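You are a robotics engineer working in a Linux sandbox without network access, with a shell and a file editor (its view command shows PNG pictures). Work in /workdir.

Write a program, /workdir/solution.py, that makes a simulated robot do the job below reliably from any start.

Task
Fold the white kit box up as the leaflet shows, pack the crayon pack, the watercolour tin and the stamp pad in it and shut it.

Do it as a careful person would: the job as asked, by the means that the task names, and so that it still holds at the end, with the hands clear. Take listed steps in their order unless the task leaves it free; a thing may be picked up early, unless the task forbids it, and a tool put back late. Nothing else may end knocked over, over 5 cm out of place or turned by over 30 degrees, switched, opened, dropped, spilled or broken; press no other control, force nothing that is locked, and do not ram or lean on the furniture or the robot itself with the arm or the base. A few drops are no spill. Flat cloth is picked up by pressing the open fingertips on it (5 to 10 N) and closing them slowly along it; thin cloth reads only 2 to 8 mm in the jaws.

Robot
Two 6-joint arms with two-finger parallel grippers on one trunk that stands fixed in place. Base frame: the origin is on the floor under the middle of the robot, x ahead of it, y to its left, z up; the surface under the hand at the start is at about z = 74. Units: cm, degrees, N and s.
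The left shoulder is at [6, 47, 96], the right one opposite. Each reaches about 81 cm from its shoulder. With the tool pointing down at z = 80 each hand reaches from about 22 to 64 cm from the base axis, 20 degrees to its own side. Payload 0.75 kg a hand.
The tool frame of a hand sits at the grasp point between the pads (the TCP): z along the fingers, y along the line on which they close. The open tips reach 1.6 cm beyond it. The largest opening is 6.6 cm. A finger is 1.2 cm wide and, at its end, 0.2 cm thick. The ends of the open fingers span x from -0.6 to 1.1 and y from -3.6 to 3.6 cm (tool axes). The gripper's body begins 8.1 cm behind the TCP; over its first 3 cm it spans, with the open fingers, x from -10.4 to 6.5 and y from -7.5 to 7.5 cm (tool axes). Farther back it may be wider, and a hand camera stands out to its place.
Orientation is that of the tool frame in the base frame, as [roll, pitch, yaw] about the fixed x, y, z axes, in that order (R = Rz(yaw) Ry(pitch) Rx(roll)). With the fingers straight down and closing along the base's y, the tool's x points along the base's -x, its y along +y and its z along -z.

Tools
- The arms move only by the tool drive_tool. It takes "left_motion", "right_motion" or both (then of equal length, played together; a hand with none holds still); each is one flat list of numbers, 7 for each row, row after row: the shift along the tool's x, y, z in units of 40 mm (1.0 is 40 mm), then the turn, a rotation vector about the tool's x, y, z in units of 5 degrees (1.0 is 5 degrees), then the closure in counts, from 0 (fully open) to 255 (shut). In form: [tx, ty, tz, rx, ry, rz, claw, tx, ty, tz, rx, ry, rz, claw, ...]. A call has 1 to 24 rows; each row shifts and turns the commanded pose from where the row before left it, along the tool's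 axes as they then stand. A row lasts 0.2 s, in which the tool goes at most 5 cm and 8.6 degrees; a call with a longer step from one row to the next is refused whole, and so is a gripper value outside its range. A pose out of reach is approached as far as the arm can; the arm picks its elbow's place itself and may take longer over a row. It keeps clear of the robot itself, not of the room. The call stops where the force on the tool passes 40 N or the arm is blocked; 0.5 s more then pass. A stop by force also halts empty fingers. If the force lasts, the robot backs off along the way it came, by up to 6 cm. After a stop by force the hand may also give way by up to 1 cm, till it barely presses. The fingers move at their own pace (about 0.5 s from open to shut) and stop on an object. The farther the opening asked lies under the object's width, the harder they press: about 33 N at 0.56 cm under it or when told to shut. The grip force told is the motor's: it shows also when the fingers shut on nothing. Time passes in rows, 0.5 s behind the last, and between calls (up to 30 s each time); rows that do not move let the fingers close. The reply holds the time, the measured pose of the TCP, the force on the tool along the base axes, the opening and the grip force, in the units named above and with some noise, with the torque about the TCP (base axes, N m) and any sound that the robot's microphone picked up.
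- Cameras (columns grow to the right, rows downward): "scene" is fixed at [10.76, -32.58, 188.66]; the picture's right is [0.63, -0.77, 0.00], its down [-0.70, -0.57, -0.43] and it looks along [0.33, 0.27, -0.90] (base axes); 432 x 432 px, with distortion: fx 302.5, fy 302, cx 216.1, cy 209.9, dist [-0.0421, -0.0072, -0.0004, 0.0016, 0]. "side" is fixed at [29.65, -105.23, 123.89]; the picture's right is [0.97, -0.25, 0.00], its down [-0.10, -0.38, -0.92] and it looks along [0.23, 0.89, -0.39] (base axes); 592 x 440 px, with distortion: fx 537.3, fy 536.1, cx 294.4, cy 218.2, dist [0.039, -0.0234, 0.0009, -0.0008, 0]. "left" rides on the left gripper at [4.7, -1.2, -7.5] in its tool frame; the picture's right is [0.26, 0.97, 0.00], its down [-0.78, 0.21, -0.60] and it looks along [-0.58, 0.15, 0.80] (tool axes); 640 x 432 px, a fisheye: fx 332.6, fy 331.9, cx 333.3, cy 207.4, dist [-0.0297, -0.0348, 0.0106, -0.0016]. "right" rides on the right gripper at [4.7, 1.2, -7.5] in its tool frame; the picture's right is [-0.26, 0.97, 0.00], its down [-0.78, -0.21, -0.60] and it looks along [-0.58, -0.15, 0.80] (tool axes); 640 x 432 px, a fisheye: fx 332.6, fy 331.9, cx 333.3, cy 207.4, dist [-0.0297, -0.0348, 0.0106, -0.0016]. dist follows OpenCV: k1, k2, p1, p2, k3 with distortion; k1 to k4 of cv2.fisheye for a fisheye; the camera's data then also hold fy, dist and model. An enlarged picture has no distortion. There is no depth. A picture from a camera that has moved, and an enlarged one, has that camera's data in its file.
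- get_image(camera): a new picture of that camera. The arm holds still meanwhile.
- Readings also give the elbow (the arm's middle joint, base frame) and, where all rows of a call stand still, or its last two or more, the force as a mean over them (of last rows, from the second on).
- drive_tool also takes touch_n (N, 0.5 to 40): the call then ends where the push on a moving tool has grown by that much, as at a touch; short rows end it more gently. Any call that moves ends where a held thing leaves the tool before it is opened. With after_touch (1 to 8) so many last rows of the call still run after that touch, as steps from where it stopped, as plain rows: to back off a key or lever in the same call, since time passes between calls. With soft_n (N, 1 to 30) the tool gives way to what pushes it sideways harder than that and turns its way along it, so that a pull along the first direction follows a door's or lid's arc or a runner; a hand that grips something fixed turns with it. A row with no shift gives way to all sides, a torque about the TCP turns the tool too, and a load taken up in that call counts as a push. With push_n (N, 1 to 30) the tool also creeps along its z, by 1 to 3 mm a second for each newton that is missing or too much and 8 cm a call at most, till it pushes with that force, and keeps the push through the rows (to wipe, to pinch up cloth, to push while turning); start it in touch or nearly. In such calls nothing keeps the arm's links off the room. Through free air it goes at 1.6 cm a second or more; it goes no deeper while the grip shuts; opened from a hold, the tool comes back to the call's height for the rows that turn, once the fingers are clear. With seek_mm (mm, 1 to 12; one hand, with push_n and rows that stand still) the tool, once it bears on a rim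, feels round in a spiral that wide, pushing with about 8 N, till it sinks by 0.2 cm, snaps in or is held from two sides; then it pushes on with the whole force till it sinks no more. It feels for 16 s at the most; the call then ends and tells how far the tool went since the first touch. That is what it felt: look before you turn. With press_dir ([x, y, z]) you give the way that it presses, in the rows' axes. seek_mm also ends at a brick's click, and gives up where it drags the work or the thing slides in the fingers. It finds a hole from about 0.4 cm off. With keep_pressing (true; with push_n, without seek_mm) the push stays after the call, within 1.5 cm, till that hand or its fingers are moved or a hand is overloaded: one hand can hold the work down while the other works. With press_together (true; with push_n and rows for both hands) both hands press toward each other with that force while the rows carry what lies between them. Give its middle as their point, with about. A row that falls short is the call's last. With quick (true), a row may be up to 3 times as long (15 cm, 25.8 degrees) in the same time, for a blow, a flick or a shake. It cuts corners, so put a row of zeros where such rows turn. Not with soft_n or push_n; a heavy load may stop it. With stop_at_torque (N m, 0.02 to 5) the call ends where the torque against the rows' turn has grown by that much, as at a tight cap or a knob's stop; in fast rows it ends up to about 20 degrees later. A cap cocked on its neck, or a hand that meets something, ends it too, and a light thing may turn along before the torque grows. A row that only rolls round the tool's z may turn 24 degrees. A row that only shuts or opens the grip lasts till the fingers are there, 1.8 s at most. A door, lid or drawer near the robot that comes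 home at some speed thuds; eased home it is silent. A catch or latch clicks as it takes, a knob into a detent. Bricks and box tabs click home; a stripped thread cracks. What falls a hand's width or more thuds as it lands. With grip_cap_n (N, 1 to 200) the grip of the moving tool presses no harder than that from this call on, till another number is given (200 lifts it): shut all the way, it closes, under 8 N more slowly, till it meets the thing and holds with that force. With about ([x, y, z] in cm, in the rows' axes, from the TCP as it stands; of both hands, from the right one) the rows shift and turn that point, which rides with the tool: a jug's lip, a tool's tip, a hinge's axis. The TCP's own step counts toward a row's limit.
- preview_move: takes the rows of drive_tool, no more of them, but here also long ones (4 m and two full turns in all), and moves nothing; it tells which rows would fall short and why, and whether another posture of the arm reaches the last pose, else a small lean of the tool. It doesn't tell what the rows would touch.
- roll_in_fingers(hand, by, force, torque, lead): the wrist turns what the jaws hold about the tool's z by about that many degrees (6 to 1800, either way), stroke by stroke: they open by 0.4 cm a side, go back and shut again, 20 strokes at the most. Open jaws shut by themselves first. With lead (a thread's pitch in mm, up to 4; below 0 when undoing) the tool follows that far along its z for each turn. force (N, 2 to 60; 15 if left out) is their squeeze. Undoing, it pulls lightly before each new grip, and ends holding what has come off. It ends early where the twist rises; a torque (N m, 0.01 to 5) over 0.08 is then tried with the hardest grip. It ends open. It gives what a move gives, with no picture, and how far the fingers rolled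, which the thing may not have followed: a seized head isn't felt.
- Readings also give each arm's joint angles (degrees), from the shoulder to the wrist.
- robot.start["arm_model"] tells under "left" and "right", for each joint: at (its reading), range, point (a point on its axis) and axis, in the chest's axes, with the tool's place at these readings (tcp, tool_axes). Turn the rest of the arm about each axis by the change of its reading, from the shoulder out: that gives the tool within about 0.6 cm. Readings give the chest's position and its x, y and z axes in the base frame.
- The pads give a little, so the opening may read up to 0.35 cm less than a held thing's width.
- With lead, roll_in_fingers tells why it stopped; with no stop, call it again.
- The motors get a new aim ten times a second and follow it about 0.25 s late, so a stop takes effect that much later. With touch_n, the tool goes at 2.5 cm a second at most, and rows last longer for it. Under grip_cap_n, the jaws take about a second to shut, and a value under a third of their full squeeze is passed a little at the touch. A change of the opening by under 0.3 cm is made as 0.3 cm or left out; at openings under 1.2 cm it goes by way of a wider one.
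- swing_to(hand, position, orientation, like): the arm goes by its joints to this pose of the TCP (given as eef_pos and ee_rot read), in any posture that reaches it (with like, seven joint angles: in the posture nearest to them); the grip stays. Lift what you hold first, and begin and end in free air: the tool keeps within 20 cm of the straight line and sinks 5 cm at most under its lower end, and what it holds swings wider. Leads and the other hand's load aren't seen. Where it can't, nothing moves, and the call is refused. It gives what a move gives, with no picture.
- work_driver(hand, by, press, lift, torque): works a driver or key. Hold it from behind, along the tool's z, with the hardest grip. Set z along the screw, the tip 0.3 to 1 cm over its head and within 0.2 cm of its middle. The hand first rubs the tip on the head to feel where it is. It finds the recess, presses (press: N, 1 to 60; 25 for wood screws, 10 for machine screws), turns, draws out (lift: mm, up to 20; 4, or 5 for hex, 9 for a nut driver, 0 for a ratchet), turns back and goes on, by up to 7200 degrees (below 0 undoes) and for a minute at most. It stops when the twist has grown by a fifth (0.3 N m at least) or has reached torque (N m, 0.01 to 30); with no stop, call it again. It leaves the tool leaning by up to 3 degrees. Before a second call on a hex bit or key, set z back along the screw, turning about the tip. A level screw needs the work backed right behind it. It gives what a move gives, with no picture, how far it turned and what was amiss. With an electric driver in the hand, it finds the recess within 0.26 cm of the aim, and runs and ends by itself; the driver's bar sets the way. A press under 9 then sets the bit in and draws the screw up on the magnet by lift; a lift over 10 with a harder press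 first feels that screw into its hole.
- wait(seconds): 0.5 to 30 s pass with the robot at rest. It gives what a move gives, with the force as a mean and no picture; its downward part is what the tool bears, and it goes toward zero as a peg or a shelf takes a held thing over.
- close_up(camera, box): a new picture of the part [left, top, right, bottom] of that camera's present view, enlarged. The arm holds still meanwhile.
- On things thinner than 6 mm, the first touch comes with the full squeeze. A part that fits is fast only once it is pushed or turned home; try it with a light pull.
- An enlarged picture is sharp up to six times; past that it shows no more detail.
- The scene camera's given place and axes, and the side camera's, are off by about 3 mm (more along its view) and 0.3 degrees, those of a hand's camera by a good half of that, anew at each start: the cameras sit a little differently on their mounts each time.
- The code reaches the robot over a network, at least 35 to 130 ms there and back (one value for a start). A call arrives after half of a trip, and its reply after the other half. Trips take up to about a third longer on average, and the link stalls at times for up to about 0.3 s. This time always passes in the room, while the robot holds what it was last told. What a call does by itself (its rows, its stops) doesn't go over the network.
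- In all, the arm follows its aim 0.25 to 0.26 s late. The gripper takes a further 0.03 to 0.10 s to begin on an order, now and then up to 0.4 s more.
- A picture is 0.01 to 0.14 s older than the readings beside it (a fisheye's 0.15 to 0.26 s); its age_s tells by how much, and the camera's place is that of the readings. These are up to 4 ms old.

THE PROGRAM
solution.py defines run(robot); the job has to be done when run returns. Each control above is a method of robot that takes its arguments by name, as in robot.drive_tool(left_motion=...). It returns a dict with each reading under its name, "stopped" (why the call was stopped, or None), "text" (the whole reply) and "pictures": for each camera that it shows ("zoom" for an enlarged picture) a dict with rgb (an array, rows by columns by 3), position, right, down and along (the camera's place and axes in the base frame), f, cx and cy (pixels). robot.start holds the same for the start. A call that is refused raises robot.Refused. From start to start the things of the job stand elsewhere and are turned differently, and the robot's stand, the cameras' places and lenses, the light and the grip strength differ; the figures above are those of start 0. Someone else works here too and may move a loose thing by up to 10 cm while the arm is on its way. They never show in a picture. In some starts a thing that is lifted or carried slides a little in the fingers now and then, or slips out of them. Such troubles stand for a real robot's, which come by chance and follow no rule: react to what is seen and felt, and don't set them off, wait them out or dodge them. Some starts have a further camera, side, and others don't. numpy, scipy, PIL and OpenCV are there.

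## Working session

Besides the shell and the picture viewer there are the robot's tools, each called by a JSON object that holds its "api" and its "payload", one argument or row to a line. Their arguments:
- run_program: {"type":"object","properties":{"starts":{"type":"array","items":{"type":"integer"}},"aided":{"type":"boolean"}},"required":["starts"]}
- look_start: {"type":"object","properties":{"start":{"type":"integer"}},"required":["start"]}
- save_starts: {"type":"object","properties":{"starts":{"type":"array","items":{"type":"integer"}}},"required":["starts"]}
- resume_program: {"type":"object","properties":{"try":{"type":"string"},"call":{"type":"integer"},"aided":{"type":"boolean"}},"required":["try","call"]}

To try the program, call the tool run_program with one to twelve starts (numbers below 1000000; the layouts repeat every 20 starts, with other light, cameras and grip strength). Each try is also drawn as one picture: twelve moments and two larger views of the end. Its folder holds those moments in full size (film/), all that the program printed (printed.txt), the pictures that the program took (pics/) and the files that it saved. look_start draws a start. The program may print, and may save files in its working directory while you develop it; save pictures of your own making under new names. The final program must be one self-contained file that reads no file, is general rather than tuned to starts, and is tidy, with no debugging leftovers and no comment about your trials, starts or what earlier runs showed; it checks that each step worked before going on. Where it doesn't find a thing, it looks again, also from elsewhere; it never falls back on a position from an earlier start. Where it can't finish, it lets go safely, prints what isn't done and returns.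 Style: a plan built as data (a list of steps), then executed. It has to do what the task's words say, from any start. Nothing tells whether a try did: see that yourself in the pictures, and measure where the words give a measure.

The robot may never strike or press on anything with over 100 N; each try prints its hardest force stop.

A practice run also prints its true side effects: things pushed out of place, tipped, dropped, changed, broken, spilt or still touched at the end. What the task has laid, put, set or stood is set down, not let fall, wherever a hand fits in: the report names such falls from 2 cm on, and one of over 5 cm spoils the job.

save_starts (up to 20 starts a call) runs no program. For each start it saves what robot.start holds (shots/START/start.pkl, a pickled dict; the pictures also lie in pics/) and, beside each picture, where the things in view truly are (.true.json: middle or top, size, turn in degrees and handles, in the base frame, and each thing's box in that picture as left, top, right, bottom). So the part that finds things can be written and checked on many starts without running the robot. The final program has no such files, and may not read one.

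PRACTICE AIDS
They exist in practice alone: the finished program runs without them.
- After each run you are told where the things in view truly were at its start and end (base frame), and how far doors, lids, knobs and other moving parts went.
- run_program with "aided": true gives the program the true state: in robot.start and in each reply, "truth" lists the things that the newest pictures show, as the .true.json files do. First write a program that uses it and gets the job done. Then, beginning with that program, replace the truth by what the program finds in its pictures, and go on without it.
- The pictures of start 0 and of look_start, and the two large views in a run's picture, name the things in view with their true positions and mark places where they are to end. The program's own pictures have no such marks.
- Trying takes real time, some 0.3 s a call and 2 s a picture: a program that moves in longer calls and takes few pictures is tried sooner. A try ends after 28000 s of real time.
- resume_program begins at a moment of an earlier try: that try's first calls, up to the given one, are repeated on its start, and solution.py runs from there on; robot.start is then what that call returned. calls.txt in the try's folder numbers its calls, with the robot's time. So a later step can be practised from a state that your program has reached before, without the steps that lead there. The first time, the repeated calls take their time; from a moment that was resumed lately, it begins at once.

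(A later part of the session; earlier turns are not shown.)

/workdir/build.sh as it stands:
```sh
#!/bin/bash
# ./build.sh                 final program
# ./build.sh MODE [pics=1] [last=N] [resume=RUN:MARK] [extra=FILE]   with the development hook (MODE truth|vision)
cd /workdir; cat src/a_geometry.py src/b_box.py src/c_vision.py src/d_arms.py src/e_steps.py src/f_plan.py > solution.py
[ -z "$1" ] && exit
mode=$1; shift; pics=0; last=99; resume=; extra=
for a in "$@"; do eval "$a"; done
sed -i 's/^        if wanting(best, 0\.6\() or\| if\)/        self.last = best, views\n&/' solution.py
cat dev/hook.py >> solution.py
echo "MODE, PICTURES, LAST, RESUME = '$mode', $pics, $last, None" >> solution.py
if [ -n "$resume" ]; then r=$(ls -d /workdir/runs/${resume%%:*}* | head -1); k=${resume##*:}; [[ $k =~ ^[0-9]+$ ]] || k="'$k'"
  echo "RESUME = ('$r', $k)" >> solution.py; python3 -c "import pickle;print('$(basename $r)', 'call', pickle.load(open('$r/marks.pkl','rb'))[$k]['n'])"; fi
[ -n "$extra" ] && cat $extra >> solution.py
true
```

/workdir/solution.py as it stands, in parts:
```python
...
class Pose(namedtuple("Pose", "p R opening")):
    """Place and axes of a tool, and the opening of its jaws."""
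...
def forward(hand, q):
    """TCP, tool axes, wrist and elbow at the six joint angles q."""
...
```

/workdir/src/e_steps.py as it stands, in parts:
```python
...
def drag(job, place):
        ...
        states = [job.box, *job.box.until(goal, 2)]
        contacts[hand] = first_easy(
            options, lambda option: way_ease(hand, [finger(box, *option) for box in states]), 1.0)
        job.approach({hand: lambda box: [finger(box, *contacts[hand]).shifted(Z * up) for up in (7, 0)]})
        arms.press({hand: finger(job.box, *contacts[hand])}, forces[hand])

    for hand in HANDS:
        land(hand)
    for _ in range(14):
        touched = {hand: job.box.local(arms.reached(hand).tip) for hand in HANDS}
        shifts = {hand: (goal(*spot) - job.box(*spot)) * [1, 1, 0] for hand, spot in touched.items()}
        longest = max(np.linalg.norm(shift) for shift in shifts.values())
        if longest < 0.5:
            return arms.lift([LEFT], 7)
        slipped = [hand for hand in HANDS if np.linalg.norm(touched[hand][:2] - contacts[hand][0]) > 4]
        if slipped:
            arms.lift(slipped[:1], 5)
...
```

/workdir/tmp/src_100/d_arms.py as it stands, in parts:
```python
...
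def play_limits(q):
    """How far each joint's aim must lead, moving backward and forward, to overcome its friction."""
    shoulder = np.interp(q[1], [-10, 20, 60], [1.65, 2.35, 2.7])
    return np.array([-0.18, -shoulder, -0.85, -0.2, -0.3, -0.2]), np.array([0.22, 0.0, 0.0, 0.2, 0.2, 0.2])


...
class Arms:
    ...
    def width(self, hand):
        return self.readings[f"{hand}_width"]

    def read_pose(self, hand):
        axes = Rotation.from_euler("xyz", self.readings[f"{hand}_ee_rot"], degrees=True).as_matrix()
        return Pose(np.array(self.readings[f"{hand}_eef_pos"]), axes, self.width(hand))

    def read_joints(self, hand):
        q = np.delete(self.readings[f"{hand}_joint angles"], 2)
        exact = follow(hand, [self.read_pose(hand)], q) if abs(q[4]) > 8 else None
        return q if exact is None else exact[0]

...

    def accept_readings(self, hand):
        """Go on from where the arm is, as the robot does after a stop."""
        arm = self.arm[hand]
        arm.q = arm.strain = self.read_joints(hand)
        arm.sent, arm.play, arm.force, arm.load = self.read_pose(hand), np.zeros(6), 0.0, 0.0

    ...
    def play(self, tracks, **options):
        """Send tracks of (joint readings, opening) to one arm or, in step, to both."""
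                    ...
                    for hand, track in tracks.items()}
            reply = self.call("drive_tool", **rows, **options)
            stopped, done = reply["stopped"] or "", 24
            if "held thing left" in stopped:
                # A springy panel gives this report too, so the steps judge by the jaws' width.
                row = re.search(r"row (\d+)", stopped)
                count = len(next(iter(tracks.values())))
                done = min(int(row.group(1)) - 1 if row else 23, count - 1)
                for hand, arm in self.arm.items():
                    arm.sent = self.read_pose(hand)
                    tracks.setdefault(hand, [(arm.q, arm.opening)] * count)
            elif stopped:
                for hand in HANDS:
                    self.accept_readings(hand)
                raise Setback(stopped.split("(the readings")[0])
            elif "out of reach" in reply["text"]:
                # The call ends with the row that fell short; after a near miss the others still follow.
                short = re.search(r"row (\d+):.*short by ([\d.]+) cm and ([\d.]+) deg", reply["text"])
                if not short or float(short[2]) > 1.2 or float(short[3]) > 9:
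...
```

```bash
cd /workdir && for s in 62 69 63; do head -75 runs/105_start$s/calls.txt | awk '{printf "%s ", substr($4,1,1)=="d"?"d":substr($4,1,1)=="s"?"SWING":substr($4,1,1)}'; echo; done; sed -n 61,192p src/e_steps.py; sed -n 230,256p src/e_steps.py
```

```text
SWING SWING c c g g d c c g d d d d d c c g d d d d d c c d c c d d c c g d d d d d c c d c c d d c c g d d d d d c c d c c d c c d c c d d c c g d d d d d c 
SWING SWING c c g g d d c c g d d d d d c c g d d d d d c c d c c d d c c g d d d d d c c d c c d d c c g d d d d d c c d c c d d c c g d d d d d c c d c c d 
SWING SWING c c g g d c c g d d d d d c c g d d d d d c c d c c d c c d d c c g d c c g d d d d d d SWING c c g g d w d d d c c g g d c c g d d d d c c d c c d d 
class Job:
    """The arms, the eyes and the latest state of the things, with the moves that all steps share."""

    def __init__(self, robot):
        self.arms = Arms(robot)
        self.eyes = Eyes(self.arms)
        self.box = FLAT.placed(*np.mean(WORK_AREA, 0)[:2], 0)
        self.lying = {}
        self.grips = {}

    def see(self, expected=None, hands=(), lost=False):
        """Look at the box; if it is not about as expected, look over the whole table with all cameras."""
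        expected, grips = expected or self.box, list(self.grips.values())
        box = None if lost else self.eyes.find_box(expected, hands, grips)
        box = box or self.eyes.find_box(expected, HANDS, grips, lost=True)
        if not box:
            raise Setback("the box is not seen")
        self.box = box
        return box

    def find(self, goods, expected=None, spread=GOODS_SPREAD):
        """Look at one of the goods, where it is expected or else over the whole table."""
        self.lying[goods] = expected and self.eyes.find_goods(goods, expected, spread) or self.eyes.find_goods(goods)
        if not self.lying[goods]:
            raise Setback(f"the {goods.name} is not seen")
        return self.lying[goods]

    def search(self, look):
        """Look with the arms parked and, if that shows nothing, from elsewhere."""
        for lookout in (PARKED, ASIDE):
            for hand in HANDS:
                self.arms.swing(hand, best_posture(hand, [lookout[hand]])[1])
            try:
                return look()
            except Setback as setback:
                failure = setback
        raise failure

    def easiest(self, hand, ways, yielding=False):
        """Of ways that are functions of the box, the first that is comfortable, else the least tight."""
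        def ease(way):
            other = {other_hand(hand): self.arms.pose(other_hand(hand))}
            return min(way_ease(hand, way(self.box), () if yielding else itertools.repeat(self.box)),
                       *(arms_gap({hand: pose, **other}) - 1.5 for pose in way(self.box)))

        way = first_easy(ways, ease, 1.0)
        if best_posture(hand, way(self.box))[0] < -0.6:
            raise Setback(f"the box is out of the {hand} hand's reach")
        return way

    def approach(self, ways):
        """Bring hands to the starts of their ways, which are functions of the box, and look there."""
        for _ in range(3):
            before = {hand: way(self.box) for hand, way in ways.items()}
            for hand, way in before.items():
                self.arms.travel(hand, way[0], self.box, best_posture(hand, way)[1])
            self.see(hands=list(ways))
            starts = {hand: way(self.box)[0] for hand, way in ways.items()}
            if all(np.linalg.norm(starts[hand].p - before[hand][0].p) < 2.5 for hand in ways):
                return self.arms.move({hand: [start] for hand, start in starts.items()})
        raise Setback("the box keeps moving")

    def take(self, grips, states=lambda box: [], opening=4.5, depth=6.0):
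        """Pinch panels, in postures that suit the states through which they are to be carried."""
        def way(grip):
            return lambda box: (way_in(box, grip, opening, depth)
                                + [pinch(state, grip) for state in states(held(box, grips))])

        course = states(held(self.box, grips))
        grips = [first_easy(variants(grip), lambda option: grip_ease(option, self.box, course), 0.45) for grip in grips]
        self.approach({grip.hand: way(grip) for grip in grips})
        self.arms.settle({grip.hand: way_in(self.box, grip, opening)[1] for grip in grips})
        self.box = held(self.box, grips)
        self.arms.move({grip.hand: [pinch(self.box, grip, opening / 2 if grip.lead else 0.0)] for grip in grips})
        self.shut_on(grips)
        return self.see()

    def shut_on(self, grips):
        self.arms.jaws([grip.hand for grip in grips], 0.0)
        self.grips.update({grip.hand: grip for grip in grips})
        self.check_hold()

    def check_hold(self):
        empty = [grip for hand, grip in self.grips.items() if not 0.08 < self.arms.width(hand) < 1.0]
        for grip in empty:
            del self.grips[grip.hand]
        if empty:
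            raise Setback(f"the {empty[0].hand} hand does not hold the {empty[0].panel} panel")

    def carry(self, states, pace=2.5):
        """Lead the pinched panels through states of the box."""
        ways = {}
        for hand, grip in self.grips.items():
            tool, axes = self.arms.reached(hand), self.box.frame(grip.panel)[0]
            spot = self.box.local(tool.p, grip.panel)
            ways[hand] = [Pose(state.point(grip.panel, *spot), state.frame(grip.panel)[0] @ axes.T @ tool.R, 0.0)
                          for state in states]
        try:
            self.arms.move(ways, pace)
        except Setback:
            now = self.arms.reached(hand)
            misses = [np.linalg.norm(pose.p - now.p) + angle_between(pose.R, now.R) / 10
                      for pose in (tool, *ways[hand])]
            self.box = (self.box, *states)[np.argmin(misses)]
            raise
        self.box = states[-1]
        self.check_hold()

    def release(self, hands, opening=3.2, depth=6.0):
        self.grips = {hand: grip for hand, grip in self.grips.items() if hand not in hands}
        self.arms.jaws(hands, opening)
        self.arms.move({hand: [self.arms.pose(hand).backed(depth)] for hand in hands})

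    def hold_down(self, hand, spot, axes, force):
        """Keep a spot of the blank on the table with the shut fingertips; `axes` turn with the box."""
        def finger(box):
            return tool_at(box.placed(*box.place)(*spot), rot(Z, box.heading) @ axes)

        self.approach({hand: lambda box: [finger(box).shifted(Z * 8), finger(box)]})
        self.arms.press({hand: finger(self.box)}, force)
        if abs(self.arms.reached(hand).tip - finger(self.box).tip)[2] > 1.6:
            raise Setback(f"the {hand} fingers miss the spot that they are to hold down")

    def park(self, hands=HANDS):
        for hand in hands:
            self.arms.park(hand, self.box)


# ---------------------------------------------------------------- the steps: side walls and ears

SET = 0.58  # the share of its largest angle that a crease keeps

def make_handle(job, overhang_at, bend_at):
    """Pinch the inner wall where it overhangs the table, and crease it so that it stands up."""
    arms = job.arms
    drag(job, overhang_at)
    arms.sink({RIGHT: 14})
    box = job.see(hands=[LEFT])
    axes, lower_tip = aim(-116, 57, -127), TIP + Y * OPEN / 2

    def outside(box):
        return tool_at(box(-7.2, 19.1, -CARD / 2) + Y * 1.5, axes, OPEN, lower_tip)

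    arms.travel(LEFT, outside(box).shifted([1, 1, 6]), box)
    box = job.see(hands=[LEFT])
    arms.settle({LEFT: outside(box).shifted(Z * 1.5)})
    arms.go(LEFT, *(outside(box).shifted(by) for by in ([0, 0, -1.3], [0, -2.8, -1.3], [0, -4.1, 1])), pace=0.7)
    start = arms.pose(LEFT).p + axes @ lower_tip
    arms.go(LEFT, *(tool_at(start + Z * 4 * f ** 0.7 - box.direction(0, f), rot(box.direction(1, 0), -20 * f) @ axes,
                            OPEN * (1 - f), TIP + Y * OPEN * (1 - f) / 2) for f in np.linspace(0, 1, 7)[1:]))
    job.shut_on([Grip(LEFT, "inner", (-7.7, 15.8), -90, -1)])
    job.park([RIGHT])
    box = job.see(box.turned(box.direction(1, 0), 6, box(0, -13)).folded(front=7, top=10, inner=11), HANDS)
    flat = FLAT.placed(*bend_at, 0.3)
    job.carry(box.until(flat.folded(top=10, inner=60), 2) + [flat.folded(top=14, inner=98)], pace=2.0)
    arms.wait(3)
    job.carry([FLAT.placed(*bend_at).folded(top=4, inner=55)], pace=2.0)
    job.release([LEFT])
```

```bash
cd /workdir && for s in 104_start50 105_start62 105_start69; do head -260 runs/$s/calls.txt | awk '{printf "%s", substr($4,1,1)=="d"?"d":substr($4,1,1)=="s"?"S":substr($4,1,1)}' | sed 's/cc/c/g'; echo; done; grep -h "drag:" runs/093_start29/out.txt runs/093_start24/out.txt | cut -c1-200 | head -14
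```

```text
SScggdcgdddddcgdddddcdcddcgdddddcdcddcgdddddcdcddcgdddddcdcdcddcgdddddcdddddSdSSScggdcgdddddcgdddddcdcddcgdcgddddddScggdwdddcggdcgddddcdcddcgddddcdddScgdcgdwddddScggdcgddddcdcddcgddddcddddScgdcgdwdddddScggdddcggddddc
SScggdcgdddddcgdddddcdcddcgdddddcdcddcgdddddcdcdcdcddcgdddddcdcdcdddddSdSSScggdcgdddddcgddddddcgdcgddddddScggdwdddcggdcgddddcdcddcgddddcdddScgdcgdwddddScggdcgdddddcdcddcgddddcddddScgdcgdwdddddScggdddcggddddcddwdddddSdd
SScggddcgdddddcgdddddcdcddcgdddddcdcddcgdddddcdcddcgdddddcdcdcddcgddddddcdddddSdSSScggdcgdddddcgdddddcdcddcgdcgddddddScggdwdddcggdcgddddcdcddcgddddcdddScgdcgdwddddScggdcgdddddcdcddcgddddcddddScgdcgdwdddddScggdddcggddd
[26] 30s drag: [43.4 -3.1 74.2] th -18 up [0. 0.] near=-1 | L [-0.7 12.8  0.3] e[ 0.6  1.4 -0. ] F[14  1  8] w0.0 | R [ -3.3 -20.8   0.4] e[-0.6 -0.  -0. ] F[-11  -9  16] w0.0
[30] 32s drag: [42.7 -2.9 74.2] th -8 up [-0.  0.]  | L [-4.3 11.1  0.3] e[ 0.8  1.1 -0. ] F[12 -2  8] w0.0 | R [ -2.7 -20.5   0.1] e[-0.4  0.1 -0. ] F[-12  -7  17] w0.0
[43] 42s drag: [41.3 -2.8 74.1] th 2 up [ 0. -0.]  | L [-0.2 13.9  0.1] e[0.9 0.8 0. ] F[11 -3  8] w0.0 | R [ -2.2 -20.3   0.4] e[-0.3  0.2 -0. ] F[-13  -4  16] w0.0
[47] 45s drag: [39.6 -3.1 74.1] th 12 up [-0. -0.]  | L [-3.2 13.3  0.1] e[ 0.9  0.6 -0. ] F[10 -5  8] w0.0 | R [ -1.9 -20.4   0.4] e[-0.2  0.2  0. ] F[-13  -2  15] w0.0
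[60] 54s drag: [37.8 -3.4 74.1] th 20 up [-0.  0.]  | L [-0.1 14.4  0.2] e[0.7 0.4 0. ] F[ 9 -8  6] w0.0 | R [ -1.7 -20.5   0.4] e[-0.1  0.2  0. ] F[-11   0  14] w0.0
[64] 56s drag: [36.9 -3.8 74.1] th 24 up [-0.  0.]  | L [-0.9 14.5  0.1] e[0.8 0.4 0. ] F[ 7 -6  6] w0.0 | R [ -1.7 -20.6   0.4] e[-0.   0.2  0. ] F[-11   0  15] w0.0
[68] 58s drag: [36.5 -4.  74.1] th 25 up [-0. -0.]  | L [-1.2 14.5  0.3] e[0.8 0.4 0. ] F[ 7 -6  7] w0.0 | R [ -1.6 -20.8   0.3] e[ 0.1  0.2 -0. ] F[ 1  2 14] w0.0
[25] 25s drag: [36.9 -3.1 74.2] th 24 up [0. 0.]  | L [ 1.6 14.   0.3] e[0.8 0.4 0. ] F[ 5 -3  9] w0.0 | R [ -0.4 -28.2   0.2] e[0.  0.2 0. ] F[9 1 2] w0.0
[29] 26s drag: [36.4 -3.7 74.2] th 25 up [ 0. -0.]  | L [ 1.5 14.   0.2] e[0.9 0.4 0. ] F[ 6 10 17] w0.0 | R [ -0.5 -28.2   0.2] e[0.  0.2 0. ] F[ 9  3 -1] w0.0
```

```bash
cd /workdir && cp -r src src_104 && python3 - <<'EOF'
p='src/d_arms.py'; s=open(p).read()
old='''                for hand, arm in self.arm.items():
                    arm.sent = self.read_pose(hand)
'''
new='''                for hand, arm in self.arm.items():
                    arm.sent = self.stopped_aim(hand)
'''
assert s.count(old)==1; s=s.replace(old,new)
old='''    def accept_readings(self, hand):
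'''
new='''    def stopped_aim(self, hand):
        """The commanded pose that a stop leaves: that of the readings, with the shoulder in the middle of its play."""
        q = self.read_joints(hand)
        return Pose(*forward(hand, q + play_limits(q)[0] * [0, 0.5, 0, 0, 0, 0])[:2], self.width(hand))

    def accept_readings(self, hand):
'''
assert s.count(old)==1; s=s.replace(old,new)
s=s.replace('"""Go on from where the arm is, as the robot does after a stop."""','"""Give up what was wanted of the arm, and go on from where it is."""')
open(p,'w').write(s)
p='src/e_steps.py'; s=open(p).read()
assert s.count('for _ in range(14):')==1
open(p,'w').write(s.replace('for _ in range(14):','for _ in range(22):'))
EOF
./build.sh; diff tmp/solution_104.py solution.py; awk 'length>120' solution.py | wc -l; python3 -c "import solution" && cp solution.py tmp/solution_112.py
```

```text
955a956,960
>     def stopped_aim(self, hand):
>         """The commanded pose that a stop leaves: that of the readings, with the shoulder in the middle of its play."""
>         q = self.read_joints(hand)
>         return Pose(*forward(hand, q + play_limits(q)[0] * [0, 0.5, 0, 0, 0, 0])[:2], self.width(hand))
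> 
957c962
<         """Go on from where the arm is, as the robot does after a stop."""
---
>         """Give up what was wanted of the arm, and go on from where it is."""
982c987
<                     arm.sent = self.read_pose(hand)
---
>                     arm.sent = self.stopped_aim(hand)
1341c1346
<     for _ in range(14):
---
>     for _ in range(22):
0
```

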